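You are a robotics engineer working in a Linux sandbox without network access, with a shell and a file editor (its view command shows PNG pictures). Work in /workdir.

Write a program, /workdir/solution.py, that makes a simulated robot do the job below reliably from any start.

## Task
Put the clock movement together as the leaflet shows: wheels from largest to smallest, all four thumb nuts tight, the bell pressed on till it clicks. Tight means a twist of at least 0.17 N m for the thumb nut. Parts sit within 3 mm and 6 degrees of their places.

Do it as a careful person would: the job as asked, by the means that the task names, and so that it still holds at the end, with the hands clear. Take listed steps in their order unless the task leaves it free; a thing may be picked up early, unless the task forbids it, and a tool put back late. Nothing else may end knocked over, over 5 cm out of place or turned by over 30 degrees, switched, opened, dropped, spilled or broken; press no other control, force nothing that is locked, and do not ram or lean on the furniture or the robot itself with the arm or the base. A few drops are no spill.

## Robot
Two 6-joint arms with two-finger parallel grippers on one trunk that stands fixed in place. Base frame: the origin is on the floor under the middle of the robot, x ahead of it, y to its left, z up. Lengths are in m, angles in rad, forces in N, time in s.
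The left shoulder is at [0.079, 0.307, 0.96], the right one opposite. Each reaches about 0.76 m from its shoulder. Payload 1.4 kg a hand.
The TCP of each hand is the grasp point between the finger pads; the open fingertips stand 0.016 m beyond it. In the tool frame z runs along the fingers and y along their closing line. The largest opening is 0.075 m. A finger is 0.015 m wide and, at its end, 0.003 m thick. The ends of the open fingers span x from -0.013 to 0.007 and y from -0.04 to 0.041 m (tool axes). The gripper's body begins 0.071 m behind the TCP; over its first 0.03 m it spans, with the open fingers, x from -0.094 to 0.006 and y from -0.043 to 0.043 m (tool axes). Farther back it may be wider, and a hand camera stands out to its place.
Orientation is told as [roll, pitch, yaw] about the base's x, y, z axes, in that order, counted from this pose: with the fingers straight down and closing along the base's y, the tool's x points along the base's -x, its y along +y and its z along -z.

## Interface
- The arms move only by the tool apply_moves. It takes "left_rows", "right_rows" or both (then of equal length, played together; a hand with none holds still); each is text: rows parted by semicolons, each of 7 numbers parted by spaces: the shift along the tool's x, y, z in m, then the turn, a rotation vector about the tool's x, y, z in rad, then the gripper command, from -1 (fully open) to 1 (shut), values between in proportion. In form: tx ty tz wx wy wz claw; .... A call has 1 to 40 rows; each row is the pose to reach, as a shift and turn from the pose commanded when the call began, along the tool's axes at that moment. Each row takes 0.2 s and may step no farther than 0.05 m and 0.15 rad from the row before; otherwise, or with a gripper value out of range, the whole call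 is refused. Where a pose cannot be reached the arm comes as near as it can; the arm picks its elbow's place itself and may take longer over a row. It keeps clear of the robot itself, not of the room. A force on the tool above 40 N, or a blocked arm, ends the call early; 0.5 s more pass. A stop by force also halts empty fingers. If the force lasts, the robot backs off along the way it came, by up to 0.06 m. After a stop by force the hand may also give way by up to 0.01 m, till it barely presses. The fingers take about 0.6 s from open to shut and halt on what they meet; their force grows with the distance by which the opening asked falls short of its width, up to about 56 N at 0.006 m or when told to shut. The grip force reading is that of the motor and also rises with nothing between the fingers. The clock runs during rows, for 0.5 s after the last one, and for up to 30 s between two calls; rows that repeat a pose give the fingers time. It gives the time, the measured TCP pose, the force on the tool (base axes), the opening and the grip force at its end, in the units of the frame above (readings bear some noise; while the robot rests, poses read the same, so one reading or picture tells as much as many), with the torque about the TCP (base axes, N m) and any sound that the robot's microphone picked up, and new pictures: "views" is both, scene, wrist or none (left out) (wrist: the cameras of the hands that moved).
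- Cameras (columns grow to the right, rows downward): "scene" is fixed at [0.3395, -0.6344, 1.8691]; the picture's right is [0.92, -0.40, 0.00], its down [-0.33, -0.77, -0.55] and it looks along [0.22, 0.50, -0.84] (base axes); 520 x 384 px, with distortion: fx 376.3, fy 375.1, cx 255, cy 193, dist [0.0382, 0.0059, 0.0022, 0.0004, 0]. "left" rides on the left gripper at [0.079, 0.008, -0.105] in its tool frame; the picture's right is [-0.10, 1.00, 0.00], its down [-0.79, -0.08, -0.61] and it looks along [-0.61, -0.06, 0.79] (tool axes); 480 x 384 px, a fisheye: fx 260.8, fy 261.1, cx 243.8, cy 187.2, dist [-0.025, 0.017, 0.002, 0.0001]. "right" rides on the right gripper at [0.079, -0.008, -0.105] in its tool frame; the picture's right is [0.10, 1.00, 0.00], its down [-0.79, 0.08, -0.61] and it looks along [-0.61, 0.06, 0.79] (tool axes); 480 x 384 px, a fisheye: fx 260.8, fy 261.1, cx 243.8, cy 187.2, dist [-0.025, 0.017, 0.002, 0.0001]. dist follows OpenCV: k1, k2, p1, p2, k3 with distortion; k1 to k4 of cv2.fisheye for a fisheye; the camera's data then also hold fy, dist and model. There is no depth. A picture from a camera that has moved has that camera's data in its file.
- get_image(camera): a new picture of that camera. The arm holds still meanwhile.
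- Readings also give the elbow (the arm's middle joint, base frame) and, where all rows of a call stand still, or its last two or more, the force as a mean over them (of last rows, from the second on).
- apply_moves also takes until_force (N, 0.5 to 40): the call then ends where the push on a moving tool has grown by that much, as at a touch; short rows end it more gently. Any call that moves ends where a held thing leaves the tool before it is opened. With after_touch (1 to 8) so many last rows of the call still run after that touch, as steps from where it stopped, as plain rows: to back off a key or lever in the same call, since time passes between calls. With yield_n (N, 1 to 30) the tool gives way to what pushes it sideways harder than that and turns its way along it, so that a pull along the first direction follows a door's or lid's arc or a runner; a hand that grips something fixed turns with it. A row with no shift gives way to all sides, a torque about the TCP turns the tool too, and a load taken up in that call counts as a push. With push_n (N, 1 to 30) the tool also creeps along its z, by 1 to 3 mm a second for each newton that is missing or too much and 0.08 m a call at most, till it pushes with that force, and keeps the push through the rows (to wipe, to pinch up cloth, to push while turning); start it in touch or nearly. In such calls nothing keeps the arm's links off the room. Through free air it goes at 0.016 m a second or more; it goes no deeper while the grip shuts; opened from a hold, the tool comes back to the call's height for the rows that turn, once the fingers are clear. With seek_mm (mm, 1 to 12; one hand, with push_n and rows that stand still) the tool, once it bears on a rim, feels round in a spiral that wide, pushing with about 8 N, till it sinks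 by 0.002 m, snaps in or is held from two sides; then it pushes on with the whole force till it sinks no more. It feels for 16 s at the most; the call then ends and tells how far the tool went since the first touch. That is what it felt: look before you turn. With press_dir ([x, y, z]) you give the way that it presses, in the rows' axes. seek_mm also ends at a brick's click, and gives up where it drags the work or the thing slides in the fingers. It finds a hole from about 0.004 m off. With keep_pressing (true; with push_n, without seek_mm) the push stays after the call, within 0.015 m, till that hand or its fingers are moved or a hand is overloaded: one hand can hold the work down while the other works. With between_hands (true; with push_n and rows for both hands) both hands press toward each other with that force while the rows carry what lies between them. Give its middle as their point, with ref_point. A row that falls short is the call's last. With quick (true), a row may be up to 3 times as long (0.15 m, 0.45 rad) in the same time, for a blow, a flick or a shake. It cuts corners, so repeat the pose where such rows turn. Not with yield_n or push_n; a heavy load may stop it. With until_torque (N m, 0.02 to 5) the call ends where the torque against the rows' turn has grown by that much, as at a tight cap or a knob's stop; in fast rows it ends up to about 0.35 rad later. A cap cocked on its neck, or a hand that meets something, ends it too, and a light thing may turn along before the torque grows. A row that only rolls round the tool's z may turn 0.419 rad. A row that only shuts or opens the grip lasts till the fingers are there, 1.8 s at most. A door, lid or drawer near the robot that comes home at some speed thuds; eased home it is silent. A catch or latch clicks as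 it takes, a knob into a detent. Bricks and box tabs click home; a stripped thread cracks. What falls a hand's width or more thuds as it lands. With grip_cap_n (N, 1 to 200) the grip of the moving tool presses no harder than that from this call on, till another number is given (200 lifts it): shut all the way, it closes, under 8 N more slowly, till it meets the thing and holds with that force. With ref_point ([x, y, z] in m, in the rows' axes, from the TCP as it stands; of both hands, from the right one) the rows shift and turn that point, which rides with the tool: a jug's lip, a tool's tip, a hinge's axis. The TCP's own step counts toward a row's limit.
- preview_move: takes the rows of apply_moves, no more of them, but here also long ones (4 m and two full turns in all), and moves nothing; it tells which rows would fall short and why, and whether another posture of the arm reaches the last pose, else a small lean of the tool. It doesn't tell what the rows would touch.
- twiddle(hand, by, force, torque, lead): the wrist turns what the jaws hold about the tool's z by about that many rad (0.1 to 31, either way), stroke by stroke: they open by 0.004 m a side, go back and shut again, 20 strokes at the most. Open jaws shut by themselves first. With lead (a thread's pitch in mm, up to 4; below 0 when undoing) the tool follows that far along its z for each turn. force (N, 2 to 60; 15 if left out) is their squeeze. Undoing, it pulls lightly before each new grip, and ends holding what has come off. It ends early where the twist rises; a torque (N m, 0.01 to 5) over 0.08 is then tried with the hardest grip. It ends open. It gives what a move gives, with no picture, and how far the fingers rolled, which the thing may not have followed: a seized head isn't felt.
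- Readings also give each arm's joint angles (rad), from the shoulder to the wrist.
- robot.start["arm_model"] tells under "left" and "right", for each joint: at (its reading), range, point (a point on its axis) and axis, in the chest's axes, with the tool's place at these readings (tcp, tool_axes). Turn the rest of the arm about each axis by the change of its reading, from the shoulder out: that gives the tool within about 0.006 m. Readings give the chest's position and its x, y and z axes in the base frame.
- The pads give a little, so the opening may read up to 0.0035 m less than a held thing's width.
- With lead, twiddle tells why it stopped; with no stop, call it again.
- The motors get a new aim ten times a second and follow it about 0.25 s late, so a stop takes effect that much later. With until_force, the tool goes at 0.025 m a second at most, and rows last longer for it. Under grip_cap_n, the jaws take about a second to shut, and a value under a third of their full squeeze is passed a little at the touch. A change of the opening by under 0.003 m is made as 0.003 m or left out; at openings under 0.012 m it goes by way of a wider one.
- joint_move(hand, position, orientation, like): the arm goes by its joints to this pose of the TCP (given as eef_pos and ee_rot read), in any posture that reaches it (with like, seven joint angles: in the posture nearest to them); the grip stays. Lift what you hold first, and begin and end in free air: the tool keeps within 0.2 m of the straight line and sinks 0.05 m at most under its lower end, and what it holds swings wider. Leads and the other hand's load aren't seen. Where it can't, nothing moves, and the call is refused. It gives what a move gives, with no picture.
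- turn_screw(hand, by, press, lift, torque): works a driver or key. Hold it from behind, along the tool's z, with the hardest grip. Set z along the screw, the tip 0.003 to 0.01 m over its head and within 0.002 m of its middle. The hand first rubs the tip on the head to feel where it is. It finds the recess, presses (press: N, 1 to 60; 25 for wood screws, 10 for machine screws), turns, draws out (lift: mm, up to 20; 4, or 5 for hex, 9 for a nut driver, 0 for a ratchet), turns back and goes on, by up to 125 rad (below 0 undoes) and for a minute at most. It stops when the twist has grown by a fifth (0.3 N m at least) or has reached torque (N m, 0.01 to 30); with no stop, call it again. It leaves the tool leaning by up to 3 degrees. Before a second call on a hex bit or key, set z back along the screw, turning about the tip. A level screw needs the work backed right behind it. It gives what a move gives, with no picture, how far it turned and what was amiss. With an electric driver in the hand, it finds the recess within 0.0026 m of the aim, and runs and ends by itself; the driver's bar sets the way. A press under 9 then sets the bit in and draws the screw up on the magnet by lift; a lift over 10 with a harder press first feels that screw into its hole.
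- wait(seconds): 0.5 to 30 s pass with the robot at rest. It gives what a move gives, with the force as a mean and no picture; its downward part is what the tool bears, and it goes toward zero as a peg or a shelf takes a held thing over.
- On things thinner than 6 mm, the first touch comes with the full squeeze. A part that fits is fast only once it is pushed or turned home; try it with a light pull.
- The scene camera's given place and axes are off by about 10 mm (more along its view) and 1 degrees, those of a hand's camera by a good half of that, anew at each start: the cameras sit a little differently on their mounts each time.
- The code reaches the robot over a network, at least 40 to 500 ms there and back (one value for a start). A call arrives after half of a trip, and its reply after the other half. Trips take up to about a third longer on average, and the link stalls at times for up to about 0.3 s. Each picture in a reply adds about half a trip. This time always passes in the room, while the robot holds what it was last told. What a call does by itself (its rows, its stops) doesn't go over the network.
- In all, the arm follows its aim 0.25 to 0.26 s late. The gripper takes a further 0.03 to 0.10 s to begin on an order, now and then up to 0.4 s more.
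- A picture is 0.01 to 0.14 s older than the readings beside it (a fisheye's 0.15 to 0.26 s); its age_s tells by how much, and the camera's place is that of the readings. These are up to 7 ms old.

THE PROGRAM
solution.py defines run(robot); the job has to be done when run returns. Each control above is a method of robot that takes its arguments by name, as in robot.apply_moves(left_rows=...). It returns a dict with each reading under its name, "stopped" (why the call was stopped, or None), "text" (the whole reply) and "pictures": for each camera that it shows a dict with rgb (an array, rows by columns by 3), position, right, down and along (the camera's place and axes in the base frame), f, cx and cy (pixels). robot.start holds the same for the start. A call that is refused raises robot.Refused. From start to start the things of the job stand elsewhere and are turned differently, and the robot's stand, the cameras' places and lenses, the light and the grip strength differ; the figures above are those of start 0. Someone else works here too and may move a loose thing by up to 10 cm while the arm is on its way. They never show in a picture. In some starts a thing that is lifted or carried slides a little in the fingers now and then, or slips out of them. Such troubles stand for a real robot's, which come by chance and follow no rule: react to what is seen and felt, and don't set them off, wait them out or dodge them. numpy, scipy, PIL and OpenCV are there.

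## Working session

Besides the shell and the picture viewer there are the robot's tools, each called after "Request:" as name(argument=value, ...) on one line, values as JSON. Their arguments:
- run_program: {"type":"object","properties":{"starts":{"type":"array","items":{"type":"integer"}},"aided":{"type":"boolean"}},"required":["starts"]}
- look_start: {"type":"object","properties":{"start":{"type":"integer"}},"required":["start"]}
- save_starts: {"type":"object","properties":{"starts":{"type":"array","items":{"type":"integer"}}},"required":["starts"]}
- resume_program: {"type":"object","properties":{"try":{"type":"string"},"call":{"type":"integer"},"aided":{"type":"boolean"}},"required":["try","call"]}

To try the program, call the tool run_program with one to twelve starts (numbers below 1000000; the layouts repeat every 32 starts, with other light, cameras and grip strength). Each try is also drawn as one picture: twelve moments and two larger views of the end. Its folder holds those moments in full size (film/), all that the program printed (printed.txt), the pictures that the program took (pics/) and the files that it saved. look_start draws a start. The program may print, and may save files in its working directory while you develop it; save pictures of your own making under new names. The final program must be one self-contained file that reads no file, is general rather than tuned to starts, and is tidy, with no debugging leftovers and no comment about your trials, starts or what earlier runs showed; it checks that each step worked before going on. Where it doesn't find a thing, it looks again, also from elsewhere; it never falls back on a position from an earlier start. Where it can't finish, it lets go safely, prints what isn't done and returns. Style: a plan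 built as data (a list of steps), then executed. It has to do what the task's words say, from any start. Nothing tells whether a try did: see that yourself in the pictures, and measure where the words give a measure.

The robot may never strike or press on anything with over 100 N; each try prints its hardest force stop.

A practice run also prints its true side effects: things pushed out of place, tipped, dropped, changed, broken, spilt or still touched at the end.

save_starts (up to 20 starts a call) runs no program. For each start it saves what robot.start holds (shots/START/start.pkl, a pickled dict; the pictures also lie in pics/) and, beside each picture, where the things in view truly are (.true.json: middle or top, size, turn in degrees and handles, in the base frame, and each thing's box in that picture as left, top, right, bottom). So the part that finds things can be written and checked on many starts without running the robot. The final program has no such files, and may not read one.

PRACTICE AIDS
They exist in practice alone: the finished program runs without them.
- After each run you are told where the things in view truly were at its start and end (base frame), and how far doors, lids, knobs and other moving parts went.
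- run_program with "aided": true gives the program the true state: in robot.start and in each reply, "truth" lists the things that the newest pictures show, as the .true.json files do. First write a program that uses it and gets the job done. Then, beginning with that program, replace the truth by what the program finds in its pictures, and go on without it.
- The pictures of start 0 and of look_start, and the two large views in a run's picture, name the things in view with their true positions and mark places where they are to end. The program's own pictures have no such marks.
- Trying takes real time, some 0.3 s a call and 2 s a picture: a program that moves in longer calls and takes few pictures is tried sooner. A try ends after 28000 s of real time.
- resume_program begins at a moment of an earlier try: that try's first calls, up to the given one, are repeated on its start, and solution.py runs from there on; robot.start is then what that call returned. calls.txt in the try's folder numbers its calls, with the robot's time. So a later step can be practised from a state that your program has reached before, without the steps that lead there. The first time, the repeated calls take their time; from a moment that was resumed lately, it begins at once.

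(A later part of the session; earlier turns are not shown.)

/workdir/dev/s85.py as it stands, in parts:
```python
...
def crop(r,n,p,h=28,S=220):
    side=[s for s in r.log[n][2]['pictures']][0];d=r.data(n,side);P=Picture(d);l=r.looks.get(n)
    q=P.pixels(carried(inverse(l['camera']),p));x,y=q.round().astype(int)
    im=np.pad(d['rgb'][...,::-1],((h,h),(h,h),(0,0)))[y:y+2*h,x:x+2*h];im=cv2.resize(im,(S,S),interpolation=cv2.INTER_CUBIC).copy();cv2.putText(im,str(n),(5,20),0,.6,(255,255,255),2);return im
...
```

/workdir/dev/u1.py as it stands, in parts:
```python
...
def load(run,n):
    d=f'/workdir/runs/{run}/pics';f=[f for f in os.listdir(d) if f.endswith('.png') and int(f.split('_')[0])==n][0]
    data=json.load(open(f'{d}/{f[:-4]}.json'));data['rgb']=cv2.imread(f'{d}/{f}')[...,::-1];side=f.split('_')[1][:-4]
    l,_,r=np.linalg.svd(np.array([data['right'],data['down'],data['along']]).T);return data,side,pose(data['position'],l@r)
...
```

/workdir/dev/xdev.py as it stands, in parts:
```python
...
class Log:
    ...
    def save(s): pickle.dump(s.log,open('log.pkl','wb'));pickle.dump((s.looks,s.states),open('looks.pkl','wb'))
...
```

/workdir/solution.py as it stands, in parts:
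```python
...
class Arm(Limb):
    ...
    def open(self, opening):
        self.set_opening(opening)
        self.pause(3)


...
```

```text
truly, parts that move: sewing drawer number ten slides from 0 (shut) to 133 (open) mm: 0 at the start, 0 to 0 on the way, 0 at the end; sewing drawer number six slides from 0 (shut) to 133 (open) mm: 0 at the start, 0 to 0 on the way, 0 at the end; sewing drawer number eight slides from 0 (shut) to 133 (open) mm: 0 at the start, 0 to 0 on the way, 0 at the end; sewing drawer number three slides from 0 (shut) to 133 (open) mm: 0 at the start, 0 to 0 on the way, 0 at the end; sewing drawer number five slides from 0 (shut) to 133 (open) mm: 0 at the start, 0 to 0 on the way, 0 at the end; sewing drawer number nine slides from 0 (shut) to 133 (open) mm: 0 at the start, 0 to 0 on the way, 0 at the end; sewing drawer number four slides from 0 (shut) to 133 (open) mm: 0 at the start, 0 to 0 on the way, 0 at the end
Trouble with "screw thumb nut 1 tight": the thumb nut is not where it was
Trouble with "screw thumb nut 3 tight": the fingers did not get round the thumb nut
The clock movement is put together.

start 3218: the program ran to its end; ended at 3253 s after 1141 calls; force stops 0; side effects: none; picture: runs/033_start3218/film.png
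truly, at the start (base frame, m): clock back plate middle [0.53, 0.025, 0.803], turned -133.0 degrees; spring barrel middle [0.458, 0.326, 0.788], turned -89.0 degrees; large wheel middle [0.457, 0.403, 0.788], turned -89.0 degrees; middle wheel middle [0.459, 0.253, 0.788], turned -89.0 degrees; small wheel middle [0.46, 0.19, 0.788], turned -89.0 degrees; blued pillar middle [0.39, 0.382, 0.789], turned -89.0 degrees; blued pillar middle [0.39, 0.326, 0.789], turned -89.0 degrees; blued pillar middle [0.391, 0.27, 0.789], turned -89.0 degrees; blued pillar middle [0.392, 0.214, 0.789], turned -89.0 degrees; clock front plate middle [0.422, -0.184, 0.786], turned 103.0 degrees; thumb nut middle [0.587, -0.155, 0.767], turned 93.0 degrees; thumb nut middle [0.401, -0.393, 0.767], turned -143.0 degrees; thumb nut middle [0.54, -0.185, 0.767], turned -167.0 degrees; thumb nut middle [0.395, -0.052, 0.767], turned 37.0 degrees; copper bell middle [0.482, -0.364, 0.774], turned -93.0 degrees; green baize board middle [0.429, 0.298, 0.772], turned -89.0 degrees
truly, at the end (base frame, m): clock back plate middle [0.393, 0.08, 0.803], turned -155.0 degrees; spring barrel middle [0.424, 0.097, 0.811], turned -123.0 degrees; large wheel middle [0.401, 0.072, 0.811], turned -60.0 degrees; middle wheel middle [0.372, 0.081, 0.811], turned -108.0 degrees; small wheel middle [0.36, 0.057, 0.811], turned -22.0 degrees; blued pillar middle [0.43, 0.142, 0.812], turned -128.0 degrees; blued pillar middle [0.322, 0.09, 0.812], turned -136.0 degrees; blued pillar middle [0.355, 0.018, 0.812], turned -131.0 degrees; blued pillar middle [0.464, 0.069, 0.812], turned -102.0 degrees; clock front plate middle [0.393, 0.08, 0.849], turned -154.0 degrees; thumb nut middle [0.464, 0.069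, 0.843], turned 152.0 degrees; thumb nut middle [0.321, 0.09, 0.843], turned -95.0 degrees; thumb nut middle [0.43, 0.142, 0.843], turned -123.0 degrees; thumb nut middle [0.355, 0.018, 0.843], turned 21.0 degrees; copper bell middle [0.393, 0.08, 0.859], turned -36.0 degrees; green baize board middle [0.426, 0.299, 0.772], turned -89.0 degrees
truly, parts that move: sewing drawer number ten slides from 0 (shut) to 133 (open) mm: 0 at the start, 0 to 0 on the way, 0 at the end; sewing drawer number eight slides from 0 (shut) to 133 (open) mm: 0 at the start, 0 to 0 on the way, 0 at the end; sewing drawer number seven slides from 0 (shut) to 133 (open) mm: 0 at the start, 0 to 0 on the way, 0 at the end; sewing drawer number nine slides from 0 (shut) to 133 (open) mm: 0 at the start, 0 to 0 on the way, 0 at the end; sewing drawer number four slides from 0 (shut) to 133 (open) mm: 0 at the start, 0 to 0 on the way, 0 at the end; sewing drawer number two slides from 0 (shut) to 133 (open) mm: 0 at the start, 0 to 0 on the way, 0 at the end; sewing drawer number fourteen slides from 0 (shut) to 133 (open) mm: 0 at the start, 0 to 0 on the way, 0 at the end; top desk drawer slides from 0 (shut) to 351 (open) mm: 0 at the start, 0 to 0 on the way, 0 at the end
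The clock movement is put together.

start 3219: the program ran to its end; ended at 3038 s after 1168 calls; force stops 0; side effects: none; picture: runs/033_start3219/film.png
truly, at the start (base frame, m): clock back plate middle [0.424, -0.104, 0.803], turned -85.0 degrees; spring barrel middle [0.531, 0.16, 0.788], turned -103.0 degrees; large wheel middle [0.548, 0.235, 0.788], turned -103.0 degrees; middle wheel middle [0.514, 0.088, 0.788], turned -103.0 degrees; small wheel middle [0.5, 0.027, 0.788], turned -103.0 degrees; blued pillar middle [0.477, 0.23, 0.789], turned -103.0 degrees; blued pillar middle [0.465, 0.176, 0.789], turned -103.0 degrees; blued pillar middle [0.452, 0.121, 0.789], turned -103.0 degrees; blued pillar middle [0.439, 0.067, 0.789], turned -103.0 degrees; clock front plate middle [0.535, -0.289, 0.776], turned 74.0 degrees; thumb nut middle [0.338, -0.394, 0.767], turned 68.0 degrees; thumb nut middle [0.436, -0.442, 0.767], turned -81.0 degrees; thumb nut middle [0.324, -0.19, 0.767], turned -85.0 degrees; thumb nut middle [0.331, -0.475, 0.767], turned -101.0 degrees; copper bell middle [0.561, -0.453, 0.774], turned 145.0 degrees; plate rest middle [0.388, -0.305, 0.765], turned -90.0 degrees
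truly, at the end (base frame, m): clock back plate middle [0.385, -0.05, 0.803], turned -35.0 degrees; spring barrel middle [0.355, -0.03, 0.811], turned -159.0 degrees; large wheel middle [0.387, -0.038, 0.811], turned -122.0 degrees; middle wheel middle [0.394, -0.068, 0.811], turned -126.0 degrees; small wheel middle [0.421, -0.066, 0.811], turned -129.0 degrees; blued pillar middle [0.313, -0.048, 0.812], turned -149.0 degrees; blued pillar middle [0.359, 0.018, 0.812], turned -130.0 degrees; blued pillar middle [0.411, -0.117, 0.812], turned -126.0 degrees; blued pillar middle [0.457, -0.052, 0.812], turned -117.0 degrees; clock front plate middle [0.385, -0.049, 0.849], turned 144.0 degrees; thumb nut middle [0.359, 0.018, 0.843], turned -157.0 degrees; thumb nut middle [0.457, -0.052, 0.843], turned -53.0 degrees; thumb nut middle [0.313, -0.048, 0.843], turned -81.0 degrees; thumb nut middle [0.411, -0.117, 0.843], turned -61.0 degrees; copper bell middle [0.385, -0.049, 0.859], turned 179.0 degrees; plate rest middle [0.388, -0.305, 0.765], turned -90.0 degrees
truly, parts that move: sewing drawer number seven slides from 0 (shut) to 133 (open) mm: 0 at the start, 0 to 0 on the way, 0 at the end; sewing drawer number ten slides from 0 (shut) to 133 (open) mm: 0 at the start, 0 to 0 on the way, 0 at the end; sewing drawer number three slides from 0 (shut) to 133 (open) mm: 0 at the start, 0 to 0 on the way, 0 at the end; sewing drawer number six slides from 0 (shut) to 133 (open) mm: 0 at the start, 0 to 0 on the way, 0 at the end; sewing drawer number eight slides from 0 (shut) to 133 (open) mm: 0 at the start, 0 to 0 on the way, 0 at the end; sewing drawer number nine slides from 0 (shut) to 133 (open) mm: 0 at the start, 0 to 0 on the way, 0 at the end; sewing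 drawer number four slides from 0 (shut) to 133 (open) mm: 0 at the start, 0 to 0 on the way, 0 at the end; sewing drawer number two slides from 0 (shut) to 133 (open) mm: 0 at the start, 0 to 0 on the way, 0 at the end
Trouble with "put the small wheel on its pin": the left arm was stopped (stopped in row 5 (left hand): the held thing left the tool; the commanded pose is now the measured one)
Trouble with "screw thumb nut 3 tight": the thumb nut is not where it was
Trouble with "screw thumb nut 4 tight": the right arm was stopped (stopped in row 5 (right hand): the held thing left the tool; the commanded pose is now the measured one)
Trouble with "screw thumb nut 4 tight": the left arm does not follow its aim
Trouble with "screw thumb nut 4 tight": the right arm does not follow its aim
The clock movement is put together.

start 3220: the program ran to its end; ended at 5538 s after 1969 calls; force stops 0; side effects: none; picture: runs/033_start3220/film.png
truly, at the start (base frame, m): clock back plate middle [0.643, -0.003, 0.803], turned -167.0 degrees; spring barrel middle [0.55, 0.25, 0.788], turned -98.0 degrees; large wheel middle [0.561, 0.327, 0.788], turned -98.0 degrees; middle wheel middle [0.54, 0.178, 0.788], turned -98.0 degrees; small wheel middle [0.532, 0.116, 0.788], turned -98.0 degrees; blued pillar middle [0.491, 0.316, 0.789], turned -98.0 degrees; blued pillar middle [0.483, 0.261, 0.789], turned -98.0 degrees; blued pillar middle [0.475, 0.205, 0.789], turned -98.0 degrees; blued pillar middle [0.468, 0.15, 0.789], turned -98.0 degrees; clock front plate middle [0.507, -0.201, 0.786], turned -96.0 degrees; thumb nut middle [0.547, -0.323, 0.767], turned 60.0 degrees; thumb nut middle [0.475, -0.409, 0.767], turned -80.0 degrees; thumb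 nut middle [0.666, -0.197, 0.767], turned 107.0 degrees; thumb nut middle [0.644, -0.403, 0.767], turned -177.0 degrees; copper bell middle [0.686, -0.137, 0.774], turned -98.0 degrees; plate rest middle [0.507, -0.201, 0.765], turned -96.0 degrees
truly, at the end (base frame, m): clock back plate middle [0.449, 0.004, 0.803], turned 101.0 degrees; spring barrel middle [0.458, -0.031, 0.811], turned -132.0 degrees; large wheel middle [0.44, -0.003, 0.811], turned -151.0 degrees; middle wheel middle [0.455, 0.023, 0.811], turned -117.0 degrees; small wheel middle [0.435, 0.04, 0.811], turned -104.0 degrees; blued pillar middle [0.422, -0.063, 0.812], turned -128.0 degrees; blued pillar middle [0.5, -0.048, 0.812], turned -112.0 degrees; clock front plate middle [0.449, 0.003, 0.849], turned -79.0 degrees; thumb nut middle [0.421, -0.063, 0.843], turned 164.0 degrees; thumb nut middle [0.398, 0.055, 0.843], turned 43.0 degrees; thumb nut middle [0.5, -0.048, 0.843], turned 159.0 degrees; thumb nut middle [0.476, 0.07, 0.843], turned -55.0 degrees; copper bell middle [0.449, 0.003, 0.859], turned -53.0 degrees; plate rest middle [0.504, -0.203, 0.765], turned -97.0 degrees; green baize board middle [0.511, 0.228, 0.772], turned -98.0 degrees
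truly, parts that move: sewing drawer number ten slides from 0 (shut) to 133 (open) mm: 0 at the start, 0 to 0 on the way, 0 at the end; desk fan speed dial turns from 0 (shut) to 120 (open) degrees: 0 at the start, 0 to 0 on the way, 0 at the end; sewing drawer number six slides from 0 (shut) to 133 (open) mm: 0 at the start, 0 to 0 on the way, 0 at the end; sewing drawer number eleven slides from 0 (shut) to 133 (open) mm: 0 at the start, 0 to 0 on the way, 0 at the end; top desk drawer slides from 0 (shut) to 351 (open) mm: 0 at the start, 0 to 0 on the way, 0 at the end; sewing drawer number nine slides from 0 (shut) to 133 (open) mm: 0 at the start, 0 to 0 on the way, 0 at the end; sewing drawer number four slides from 0 (shut) to 133 (open) mm: 0 at the start, 0 to 0 on the way, 0 at the end; sewing drawer number five slides from 0 (shut) to 133 (open) mm: 0 at the start, 0 to 0 on the way, 0 at the end
Trouble with "put the front plate on": the front plate is not where it was
Trouble with "put the front plate on": the front plate did not go over its pin
Trouble with "put the front plate on": the front plate has slipped out of the fingers
Trouble with "put the front plate on": the front plate was not found
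Trouble with "press the bell on": the right arm was stopped (stopped in row 5 (right hand): the held thing left the tool; the commanded pose is now the measured one)
Trouble with "press the bell on": the fingers did not get round the bell
Trouble with "press the bell on": the right arm was stopped (stopped in row 4 (right hand): the held thing left the tool; the commanded pose is now the measured one)
Trouble with "press the bell on": the bell could not be stood up
Trouble with "press the bell on": the right arm was stopped (stopped in row 5 (right hand): the held thing left the tool; the commanded pose is now the measured one)
The clock movement is put together.

start 3221: the program ran to its end; ended at 3034 s after 1117 calls; force stops 0; side effects: none; picture: runs/033_start3221/film.png
truly, at the start (base frame, m): clock back plate middle [0.46, 0.086, 0.803], turned -2.0 degrees; spring barrel middle [0.562, 0.359, 0.788], turned -77.0 degrees; large wheel middle [0.544, 0.434, 0.788], turned -77.0 degrees; middle wheel middle [0.578, 0.288, 0.788], turned -77.0 degrees; small wheel middle [0.593, 0.227, 0.788], turned -77.0 degrees; blued pillar middle [0.483, 0.399, 0.789], turned -77.0 degrees; blued pillar middle [0.495, 0.345, 0.789], turned -77.0 degrees; blued pillar middle [0.508, 0.29, 0.789], turned -77.0 degrees; blued pillar middle [0.521, 0.236, 0.789], turned -77.0 degrees; clock front plate middle [0.566, -0.109, 0.776], turned -103.0 degrees; thumb nut middle [0.564, -0.302, 0.767], turned 103.0 degrees; thumb nut middle [0.385, -0.355, 0.767], turned -134.0 degrees; thumb nut middle [0.45, -0.287, 0.767], turned -131.0 degrees; thumb nut middle [0.455, -0.201, 0.767], turned -94.0 degrees; copper bell middle [0.378, -0.248,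 0.774], turned 54.0 degrees; plate rest middle [0.438, -0.105, 0.765], turned -90.0 degrees
truly, at the end (base frame, m): clock back plate middle [0.429, 0.042, 0.803], turned 24.0 degrees; spring barrel middle [0.397, 0.025, 0.811], turned -122.0 degrees; large wheel middle [0.42, 0.05, 0.811], turned 165.0 degrees; middle wheel middle [0.45, 0.04, 0.811], turned -105.0 degrees; small wheel middle [0.462, 0.064, 0.811], turned -159.0 degrees; blued pillar middle [0.359, 0.054, 0.812], turned -129.0 degrees; blued pillar middle [0.39, -0.019, 0.812], turned -126.0 degrees; blued pillar middle [0.468, 0.102, 0.812], turned -96.0 degrees; blued pillar middle [0.5, 0.03, 0.812], turned -99.0 degrees; clock front plate middle [0.43, 0.042, 0.849], turned -157.0 degrees; thumb nut middle [0.5, 0.029, 0.843], turned 128.0 degrees; thumb nut middle [0.358, 0.054, 0.843], turned -93.0 degrees; thumb nut middle [0.39, -0.019, 0.843], turned -126.0 degrees; thumb nut middle [0.468, 0.103, 0.843], turned -113.0 degrees; copper bell middle [0.43, 0.042, 0.859], turned 88.0 degrees; green baize board middle [0.535, 0.325, 0.772], turned -77.0 degrees
truly, parts that move: sewing drawer number ten slides from 0 (shut) to 133 (open) mm: 0 at the start, 0 to 0 on the way, 0 at the end; desk fan speed dial turns from 0 (shut) to 120 (open) degrees: 0 at the start, 0 to 0 on the way, 0 at the end; sewing drawer number seven slides from 0 (shut) to 133 (open) mm: 0 at the start, 0 to 0 on the way, 0 at the end; sewing drawer number five slides from 0 (shut) to 133 (open) mm: 0 at the start, 0 to 0 on the way, 0 at the end
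The clock movement is put together.

start 3222: the program ran to its end; ended at 2902 s after 949 calls; force stops 0; side effects: none; picture: runs/033_start3222/film.png
truly, at the start (base frame, m): clock back plate middle [0.474, 0.071, 0.803], turned -85.0 degrees; spring barrel middle [0.514, 0.363, 0.788], turned -91.0 degrees; large wheel middle [0.515, 0.44, 0.788], turned -91.0 degrees; middle wheel middle [0.513, 0.29, 0.788], turned -91.0 degrees; small wheel middle [0.512, 0.227, 0.788], turned -91.0 degrees; blued pillar middle [0.446, 0.421, 0.789], turned -91.0 degrees; blued pillar middle [0.446, 0.365, 0.789], turned -91.0 degrees; blued pillar middle [0.445, 0.309, 0.789], turned -91.0 degrees; blued pillar middle [0.444, 0.253, 0.789], turned -91.0 degrees; clock front plate middle [0.628, 0.022, 0.776], turned -86.0 degrees; thumb nut middle [0.535, -0.335, 0.767], turned -82.0 degrees; thumb nut middle [0.606, -0.319, 0.767], turned 80.0 degrees; thumb nut middle [0.576, -0.196, 0.767], turned -43.0 degrees; thumb nut middle [0.456, -0.219, 0.767], turned -109.0 degrees; copper bell middle [0.515, -0.27, 0.774], turned 3.0 degrees; green baize board middle [0.483, 0.336, 0.772], turned -91.0 degrees
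truly, at the end (base frame, m): clock back plate middle [0.436, 0.039, 0.803], turned -89.0 degrees; spring barrel middle [0.434, 0.075, 0.811], turned -130.0 degrees; large wheel middle [0.447, 0.043, 0.811], turned -128.0 degrees; middle wheel middle [0.427, 0.021, 0.811], turned -126.0 degrees; small wheel middle [0.444, 0.0, 0.811], turned -118.0 degrees; blued pillar middle [0.478, -0.02, 0.812], turned -149.0 degrees; blued pillar middle [0.398, -0.022, 0.812], turned -125.0 degrees; clock front plate middle [0.436, 0.038, 0.849], turned -89.0 degrees; thumb nut middle [0.397, -0.022, 0.843], turned -51.0 degrees; thumb nut middle [0.477, -0.02, 0.843], turned 98.0 degrees; thumb nut middle [0.475, 0.1, 0.843], turned 48.0 degrees; thumb nut middle [0.395, 0.098, 0.843], turned -1.0 degrees; copper bell middle [0.436, 0.038, 0.859], turned 42.0 degrees; green baize board middle [0.48, 0.336, 0.772], turned -91.0 degrees
truly, parts that move: sewing drawer number ten slides from 0 (shut) to 133 (open) mm: 0 at the start, 0 to 0 on the way, 0 at the end; desk fan speed dial turns from 0 (shut) to 120 (open) degrees: 0 at the start, 0 to 0 on the way, 0 at the end; sewing drawer number eight slides from 0 (shut) to 133 (open) mm: 0 at the start, 0 to 0 on the way, 0 at the end; sewing drawer number three slides from 0 (shut) to 133 (open) mm: 0 at the start, 0 to 0 on the way, 0 at the end; sewing drawer number seven slides from 0 (shut) to 133 (open) mm: 0 at the start, 0 to 0 on the way, 0 at the end; sewing drawer number five slides from 0 (shut) to 133 (open) mm: 0 at the start, 0 to 0 on the way, 0 at the end
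Trouble with "put the large wheel on its pin": the left arm was stopped (stopped in row 1 (left hand): the held thing left the tool; the commanded pose is now the measured one)
Trouble with "put pillar 2 on its stud": the left arm was stopped (stopped in row 5 (left hand): the held thing left the tool; the commanded pose is now the measured one)
The clock movement is put together.

start 3223: the program ran to its end; ended at 3289 s after 1249 calls; force stops 0; side effects: none; picture: runs/033_start3223/film.png
truly, at the start (base frame, m): clock back plate middle [0.387, -0.006, 0.803], turned -98.0 degrees; spring barrel middle [0.445, 0.276, 0.788], turned -85.0 degrees; large wheel middle [0.438, 0.353, 0.788], turned -85.0 degrees; middle wheel middle [0.452, 0.204, 0.788], turned -85.0 degrees; small wheel middle [0.458, 0.141, 0.788], turned -85.0 degrees; blued pillar middle [0.373, 0.327, 0.789], turned -85.0 degrees; blued pillar middle [0.378, 0.271, 0.789], turned -85.0 degrees; blued pillar middle [0.383, 0.215, 0.789], turned -85.0 degrees; blued pillar middle [0.388, 0.16, 0.789], turned -85.0 degrees; clock front plate middle [0.517, -0.253, 0.776], turned 99.0 degrees; thumb nut middle [0.421, -0.408, 0.767], turned -22.0 degrees; thumb nut middle [0.334, -0.32, 0.767], turned 83.0 degrees; thumb nut middle [0.348, -0.421, 0.767], turned 102.0 degrees; thumb nut middle [0.513, -0.406, 0.767], turned -103.0 degrees; copper bell middle [0.55, -0.072, 0.774], turned 79.0 degrees; plate rest middle [0.388, -0.205, 0.765], turned -90.0 degrees
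truly, at the end (base frame, m): clock back plate middle [0.386, -0.005, 0.803], turned -99.0 degrees; spring barrel middle [0.39, 0.031, 0.811], turned -120.0 degrees; large wheel middle [0.398, -0.002, 0.811], turned 125.0 degrees; middle wheel middle [0.374, -0.022, 0.811], turned -47.0 degrees; small wheel middle [0.387, -0.045, 0.811], turned -108.0 degrees; blued pillar middle [0.338, -0.059, 0.812], turned -144.0 degrees; blued pillar middle [0.356, 0.06, 0.812], turned -120.0 degrees; blued pillar middle [0.417, -0.071, 0.812], turned -115.0 degrees; blued pillar middle [0.435, 0.048, 0.812], turned -101.0 degrees; clock front plate middle [0.386, -0.005, 0.849], turned 82.0 degrees; thumb nut middle [0.417, -0.071, 0.843], turned 26.0 degrees; thumb nut middle [0.338, -0.059, 0.843], turned 100.0 degrees; thumb nut middle [0.356, 0.06, 0.843], turned 145.0 degrees; thumb nut middle [0.435, 0.048, 0.843], turned 10.0 degrees; copper bell middle [0.386, -0.005, 0.859], turned 96.0 degrees; green baize board middle [0.415, 0.247, 0.772], turned -85.0 degrees
truly, parts that move: sewing drawer number ten slides from 0 (shut) to 133 (open) mm: 0 at the start, 0 to 0 on the way, 0 at the end; sewing drawer number one slides from 0 (shut) to 133 (open) mm: 0 at the start, 0 to 0 on the way, 0 at the end; sewing drawer number six slides from 0 (shut) to 133 (open) mm: 0 at the start, 0 to 0 on the way, 0 at the end; sewing drawer number seven slides from 0 (shut) to 133 (open) mm: 0 at the start, 0 to 0 on the way, 0 at the end; sewing drawer number two slides from 0 (shut) to 133 (open) mm: 0 at the start, 0 to 0 on the way, 0 at the end; sewing drawer number eight slides from 0 (shut) to 133 (open) mm: 0 at the start, 0 to 0 on the way, 0 at the end; sewing drawer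 number three slides from 0 (shut) to 133 (open) mm: 0 at the start, 0 to 0 on the way, 0 at the end; top desk drawer slides from 0 (shut) to 351 (open) mm: 0 at the start, 0 to 0 on the way, 0 at the end
Trouble with "put the large wheel on its pin": the left arm was stopped (stopped in row 4 (left hand): the held thing left the tool; the commanded pose is now the measured one)
Trouble with "put the large wheel on its pin": the large wheel has slid in the fingers
Trouble with "put the front plate on": the front plate did not go over its pin
Trouble with "screw thumb nut 2 tight": the right arm was stopped (stopped in row 5 (right hand): the held thing left the tool; the commanded pose is now the measured one)
The clock movement is put together.

start 3224: the program ran to its end; ended at 2661 s after 935 calls; force stops 0; side effects: none; picture: runs/033_start3224/film.png
truly, at the start (base frame, m): clock back plate middle [0.446, -0.015, 0.803], turned 134.0 degrees; spring barrel middle [0.394, 0.279, 0.788], turned -92.0 degrees; large wheel middle [0.396, 0.356, 0.788], turned -92.0 degrees; middle wheel middle [0.392, 0.206, 0.788], turned -92.0 degrees; small wheel middle [0.39, 0.143, 0.788], turned -92.0 degrees; blued pillar middle [0.328, 0.338, 0.789], turned -92.0 degrees; blued pillar middle [0.326, 0.282, 0.789], turned -92.0 degrees; blued pillar middle [0.324, 0.226, 0.789], turned -92.0 degrees; blued pillar middle [0.323, 0.17, 0.789], turned -92.0 degrees; clock front plate middle [0.388, -0.205, 0.786], turned -90.0 degrees; thumb nut middle [0.528, -0.449, 0.767], turned 40.0 degrees; thumb nut middle [0.516, -0.197, 0.767], turned 82.0 degrees; thumb nut middle [0.445, -0.492, 0.767], turned -10.0 degrees; thumb nut middle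 [0.382, -0.436, 0.767], turned 102.0 degrees; copper bell middle [0.414, -0.339, 0.774], turned 106.0 degrees; plate rest middle [0.388, -0.205, 0.765], turned -90.0 degrees
truly, at the end (base frame, m): clock back plate middle [0.368, -0.027, 0.803], turned 166.0 degrees; spring barrel middle [0.403, -0.033, 0.811], turned -133.0 degrees; large wheel middle [0.37, -0.038, 0.811], turned -128.0 degrees; middle wheel middle [0.353, -0.013, 0.811], turned -118.0 degrees; small wheel middle [0.328, -0.024, 0.811], turned -59.0 degrees; blued pillar middle [0.416, -0.08, 0.812], turned -118.0 degrees; blued pillar middle [0.436, -0.003, 0.812], turned -107.0 degrees; clock front plate middle [0.368, -0.026, 0.849], turned -14.0 degrees; thumb nut middle [0.436, -0.002, 0.843], turned 142.0 degrees; thumb nut middle [0.416, -0.08, 0.843], turned 75.0 degrees; thumb nut middle [0.319, 0.027, 0.843], turned 38.0 degrees; thumb nut middle [0.3, -0.051, 0.843], turned 138.0 degrees; copper bell middle [0.368, -0.026, 0.859], turned 153.0 degrees; green baize board middle [0.361, 0.252, 0.772], turned -92.0 degrees; plate rest middle [0.388, -0.205, 0.765], turned -90.0 degrees; desk fan vanes middle [0.603, -0.7, 1.025], turned to 0.0 degrees (shut 0.0, open 180.0)
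truly, parts that move: sewing drawer number seven slides from 0 (shut) to 133 (open) mm: 0 at the start, 0 to 0 on the way, 0 at the end; sewing drawer number ten slides from 0 (shut) to 133 (open) mm: 0 at the start, 0 to 0 on the way, 0 at the end; sewing drawer number eight slides from 0 (shut) to 133 (open) mm: 0 at the start, 0 to 0 on the way, 0 at the end; sewing drawer number three slides from 0 (shut) to 133 (open) mm: 0 at the start, 0 to 0 on the way, 0 at the end; top desk drawer slides from 0 (shut) to 351 (open) mm: 0 at the start, 0 to 0 on the way, 0 at the end; sewing drawer number five slides from 0 (shut) to 133 (open) mm: 0 at the start, 0 to 0 on the way, 0 at the end; sewing drawer number nine slides from 0 (shut) to 133 (open) mm: 0 at the start, 0 to 0 on the way, 0 at the end; desk fan speed dial turns from 0 (shut) to 120 (open) degrees: 0 at the start, 0 to 0 on the way, 0 at the end
The clock movement is put together.

start 3225: the program ran to its end; ended at 2930 s after 1011 calls; force stops 0; side effects: none; picture: runs/033_start3225/film.png
truly, at the start (base frame, m): clock back plate middle [0.433, 0.112, 0.803], turned 7.0 degrees; spring barrel middle [0.395, 0.36, 0.788], turned -86.0 degrees; large wheel middle [0.39, 0.437, 0.788], turned -86.0 degrees; middle wheel middle [0.4, 0.287, 0.788], turned -86.0 degrees; small wheel middle [0.403, 0.224, 0.788], turned -86.0 degrees; blued pillar middle [0.324, 0.413, 0.789], turned -86.0 degrees; blued pillar middle [0.327, 0.357, 0.789], turned -86.0 degrees; blued pillar middle [0.331, 0.301, 0.789], turned -86.0 degrees; blued pillar middle [0.334, 0.245, 0.789], turned -86.0 degrees; clock front plate middle [0.372, -0.146, 0.786], turned -91.0 degrees; thumb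 nut middle [0.559, -0.081, 0.767], turned -35.0 degrees; thumb nut middle [0.459, 0.006, 0.767], turned 78.0 degrees; thumb nut middle [0.463, -0.102, 0.767], turned -59.0 degrees; thumb nut middle [0.512, -0.024, 0.767], turned 75.0 degrees; copper bell middle [0.494, -0.29, 0.774], turned -155.0 degrees; green baize board middle [0.367, 0.33, 0.772], turned -86.0 degrees
truly, at the end (base frame, m): clock back plate middle [0.349, 0.022, 0.803], turned 94.0 degrees; spring barrel middle [0.354, -0.014, 0.811], turned -144.0 degrees; large wheel middle [0.339, 0.016, 0.811], turned -154.0 degrees; middle wheel middle [0.358, 0.041, 0.811], turned 167.0 degrees; small wheel middle [0.34, 0.06, 0.811], turned -111.0 degrees; blued pillar middle [0.393, -0.036, 0.812], turned -157.0 degrees; blued pillar middle [0.314, -0.041, 0.812], turned -151.0 degrees; blued pillar middle [0.306, 0.079, 0.812], turned -125.0 degrees; blued pillar middle [0.386, 0.084, 0.812], turned -106.0 degrees; clock front plate middle [0.35, 0.022, 0.849], turned -87.0 degrees; thumb nut middle [0.393, -0.036, 0.843], turned -26.0 degrees; thumb nut middle [0.306, 0.079, 0.843], turned 157.0 degrees; thumb nut middle [0.313, -0.041, 0.843], turned -57.0 degrees; thumb nut middle [0.385, 0.084, 0.843], turned 134.0 degrees; copper bell middle [0.35, 0.022, 0.859], turned -118.0 degrees; green baize board middle [0.365, 0.33, 0.772], turned -86.0 degrees
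truly, parts that move: sewing drawer number ten slides from 0 (shut) to 133 (open) mm: 0 at the start, 0 to 0 on the way, 0 at the end; sewing drawer number nine slides from 0 (shut) to 133 (open) mm: 0 at the start, 0 to 0 on the way, 0 at the end; sewing drawer number four slides from 0 (shut) to 133 (open) mm: 0 at the start, 0 to 0 on the way, 0 at the end; sewing drawer number eight slides from 0 (shut) to 133 (open) mm: 0 at the start, 0 to 0 on the way, 0 at the end; sewing drawer number five slides from 0 (shut) to 133 (open) mm: 0 at the start, 0 to 0 on the way, 0 at the end
Trouble with "press the bell on": the bell is not where it was
The clock movement is put together.
```

```bash
cd /workdir; cat src/[0-9]*.py | diff - solution.py && echo same; diff solution.py runs/033_start3214/solution.py && echo same_as_run; cp -r src src_033; ls runs/033_start3215 runs/033_start3215/film; for d in runs/033_*; do echo $d $(ls $d/pics | wc -l); done; cat dev/sheet.py dev/zoom.py
```

```text
same
same_as_run
runs/033_start3215:
calls.txt
film
film.png
pics
printed.txt
solution.py

runs/033_start3215/film:
00_0s.png
01_86s.png
02_140s.png
03_290s.png
04_448s.png
05_680s.png
06_931s.png
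07_1166s.png
08_1438s.png
09_1973s.png
10_2431s.png
11_2853s.png
runs/033_start3214 862
runs/033_start3215 918
runs/033_start3216 856
runs/033_start3217 882
runs/033_start3218 846
runs/033_start3219 964
runs/033_start3220 1618
runs/033_start3221 808
runs/033_start3222 780
runs/033_start3223 914
runs/033_start3224 718
runs/033_start3225 784
import sys, os, re
from PIL import Image, ImageDraw
run, n0, n1, out = sys.argv[1], int(sys.argv[2]), int(sys.argv[3]), sys.argv[4]
step = int(sys.argv[5]) if len(sys.argv) > 5 else 1
cols = int(sys.argv[6]) if len(sys.argv) > 6 else 6
d = f'/workdir/runs/{run}/pics'
fs = sorted((int(f.split('_')[0]), f) for f in os.listdir(d) if f.endswith('.png'))
fs = [(n, f) for n, f in fs if n0 <= n <= n1][::step]
W = 1560 // cols; H = W * 300 // 480
sheet = Image.new('RGB', (W * cols, H * ((len(fs) + cols - 1) // cols)))
for k, (n, f) in enumerate(fs):
    im = Image.open(f'{d}/{f}').convert('RGB').crop((0, 0, 480, 300)).resize((W, H), Image.LANCZOS)
    ImageDraw.Draw(im).text((3, 3), f[:-4], fill=(255, 255, 0))
    sheet.paste(im, (k % cols * W, k // cols * H))
sheet.save(out)
print(len(fs))
import sys, os
from PIL import Image, ImageDraw
import numpy as np
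run, out, box, cols = sys.argv[1], sys.argv[2], tuple(map(int, sys.argv[3].split(','))), int(sys.argv[4])
d = f'/workdir/runs/{run}/pics'
allf = {int(f.split('_')[0]): f for f in os.listdir(d) if f.endswith('.png')}
ns = [min(allf, key=lambda m: abs(m - int(n))) for n in sys.argv[5:]]
W = 1560 // cols; H = W * (box[3] - box[1]) // (box[2] - box[0])
sheet = Image.new('RGB', (W * cols, H * ((len(ns) + cols - 1) // cols)))
for k, n in enumerate(ns):
    a = np.asarray(Image.open(f'{d}/{allf[n]}').convert('RGB').crop(box).resize((W, H), Image.BICUBIC)) / 255.
    im = Image.fromarray((a ** 0.7 * 255).astype(np.uint8))
    ImageDraw.Draw(im).text((3, 3), allf[n][:-4], fill=(0, 255, 255))
    sheet.paste(im, (k % cols * W, k // cols * H))
sheet.save(out)
```

View /workdir/runs/033_start3220/film.png

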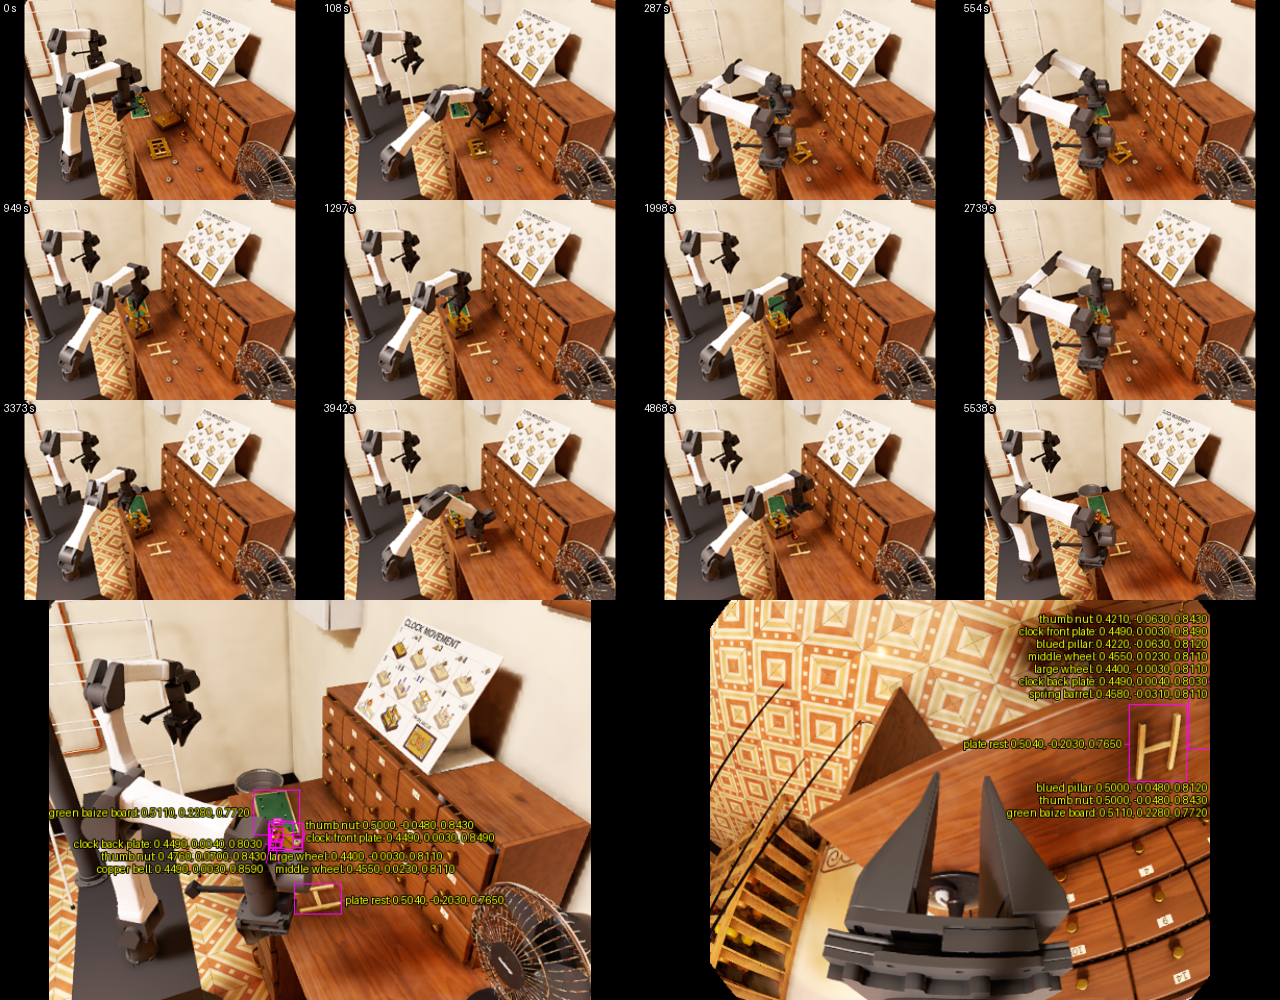

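```bash
cd /workdir; cat > dev/z2.py <<'E'
import os,json
import numpy as np
from PIL import Image, ImageDraw
P={3215:(.417,.023),3217:(.425,-.028),3220:(.449,.004),3222:(.436,.039),3224:(.368,-.027)}
sheet=Image.new('RGB',(1560,5*250))
for r,(s,p) in enumerate(P.items()):
    d=f'runs/033_start{s}/pics'
    fs=sorted((int(f.split('_')[0]),f) for f in os.listdir(d) if f.endswith('.png') and 'scene' not in f)
    c=[]
    for n,f in fs:
        j=json.load(open(f'{d}/{f[:-4]}.json'))
        j=j.get('camera',j) if isinstance(j.get('camera'),dict) else j
        pos=np.array(j['position']);v=np.array([*p,.82])-pos
        q=np.array([v@j['right'],v@j['down'],v@j['along']]);th=np.arctan2(np.hypot(*q[:2]),q[2])
        uv=q[:2]/np.hypot(*q[:2])*th*j['f']+[j['cx'],j['cy']]
        c.append((n,f,uv,np.linalg.norm(v)))
    N=fs[-1][0]
    ok=[x for x in c if x[0]>.6*N and 100<x[2][0]<380 and 60<x[2][1]<170 and x[3]<.33]
    for k,x in enumerate([ok[i] for i in np.linspace(0,len(ok)-1,5).astype(int)]):
        w=int(26/x[3]);u,v=x[2].astype(int)
        a=np.asarray(Image.open(f'{d}/{x[1]}').convert('RGB').crop((u-w,v-int(w*.8),u+w,v+int(w*.8))).resize((312,250),Image.BICUBIC))/255.
        im=Image.fromarray((a**.7*255).astype(np.uint8));ImageDraw.Draw(im).text((3,3),f'{s} {x[1]}',fill=(0,255,255));sheet.paste(im,(k*312,r*250))
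sheet.save('tmp/pill.png')
E
python dev/z2.py; grep -c "held thing left\|slipped out" runs/033_*/printed.txt; grep -n "open(\|import \|truth\|TODO" solution.py | head -20
```

```text
runs/033_start3214/printed.txt:1
runs/033_start3215/printed.txt:2
runs/033_start3216/printed.txt:0
runs/033_start3217/printed.txt:0
runs/033_start3218/printed.txt:0
runs/033_start3219/printed.txt:2
runs/033_start3220/printed.txt:4
runs/033_start3221/printed.txt:0
runs/033_start3222/printed.txt:2
runs/033_start3223/printed.txt:2
runs/033_start3224/printed.txt:0
runs/033_start3225/printed.txt:0
6:import math
7:from copy import copy
8:from dataclasses import dataclass
9:from functools import lru_cache
10:from itertools import groupby, takewhile
12:import cv2
13:import numpy as np
14:from scipy.spatial.transform import Rotation
1172:    def open(self, opening):
1852:        arm.open(opening)
2321:        arm.open(nut.width + 0.012)
```

View /workdir/tmp/pill.png

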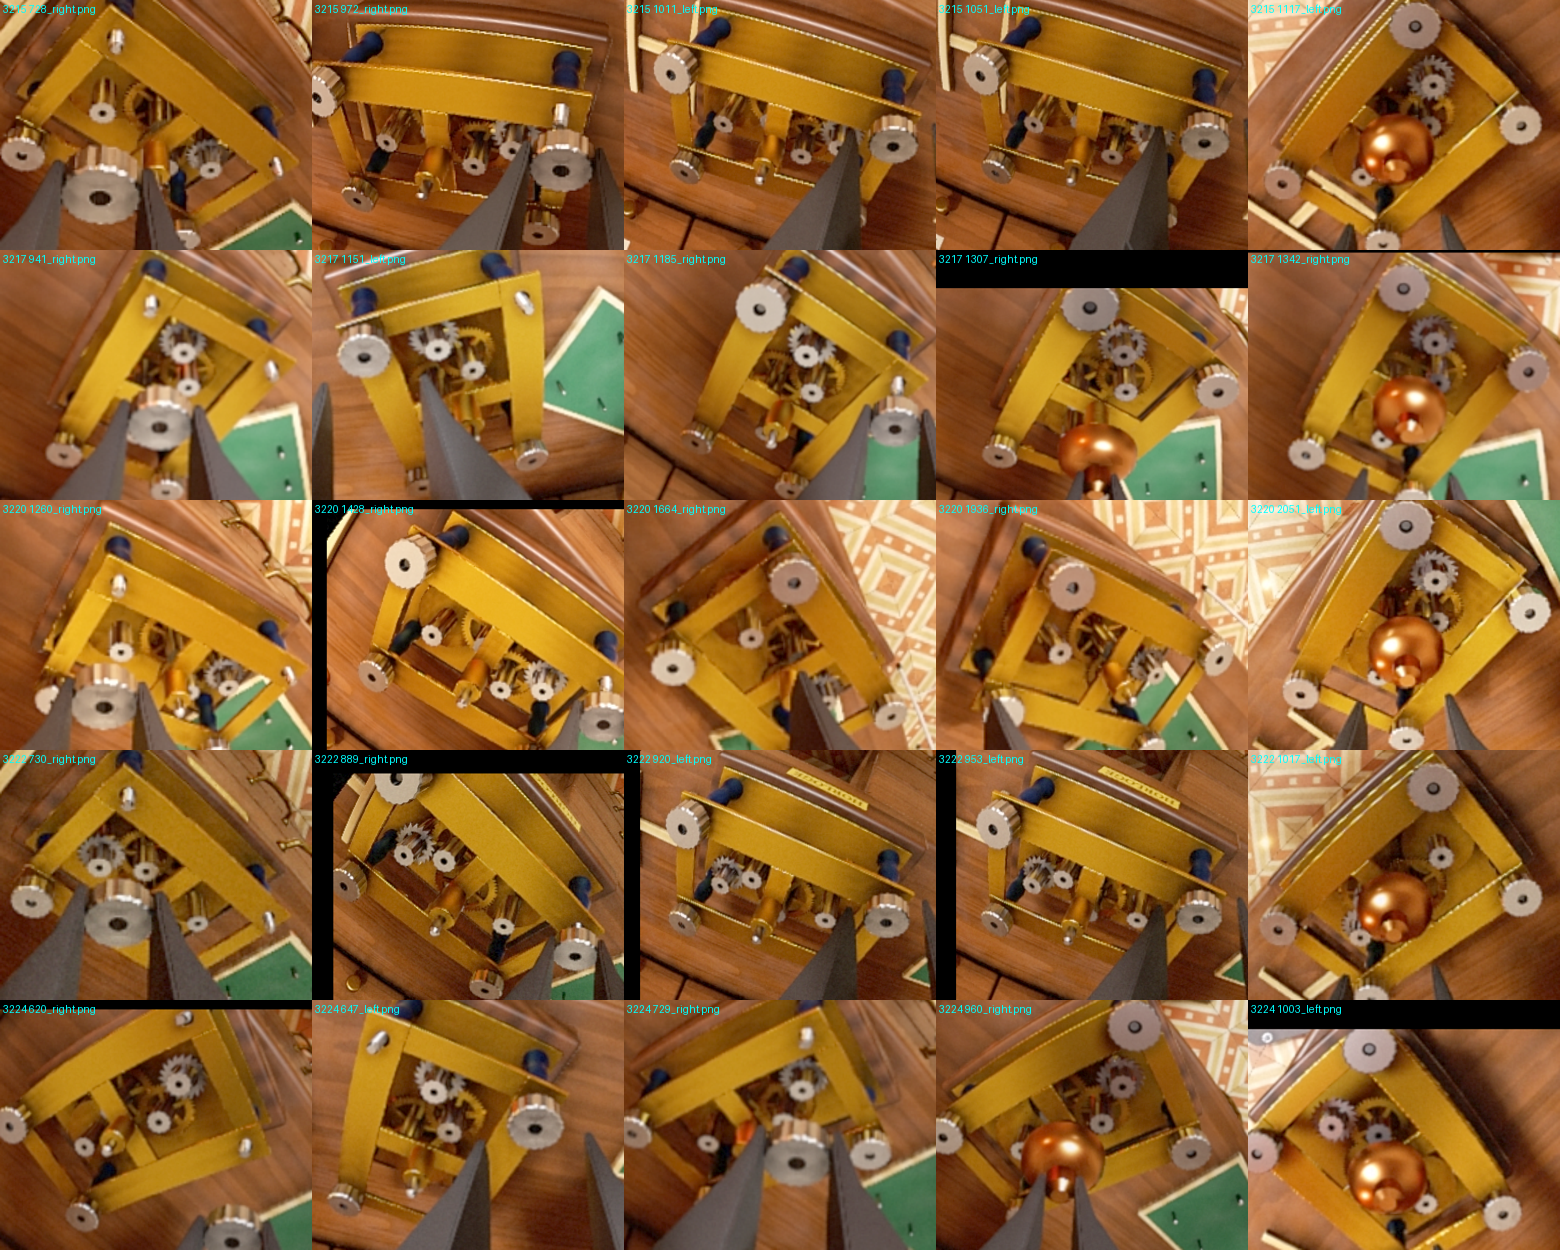

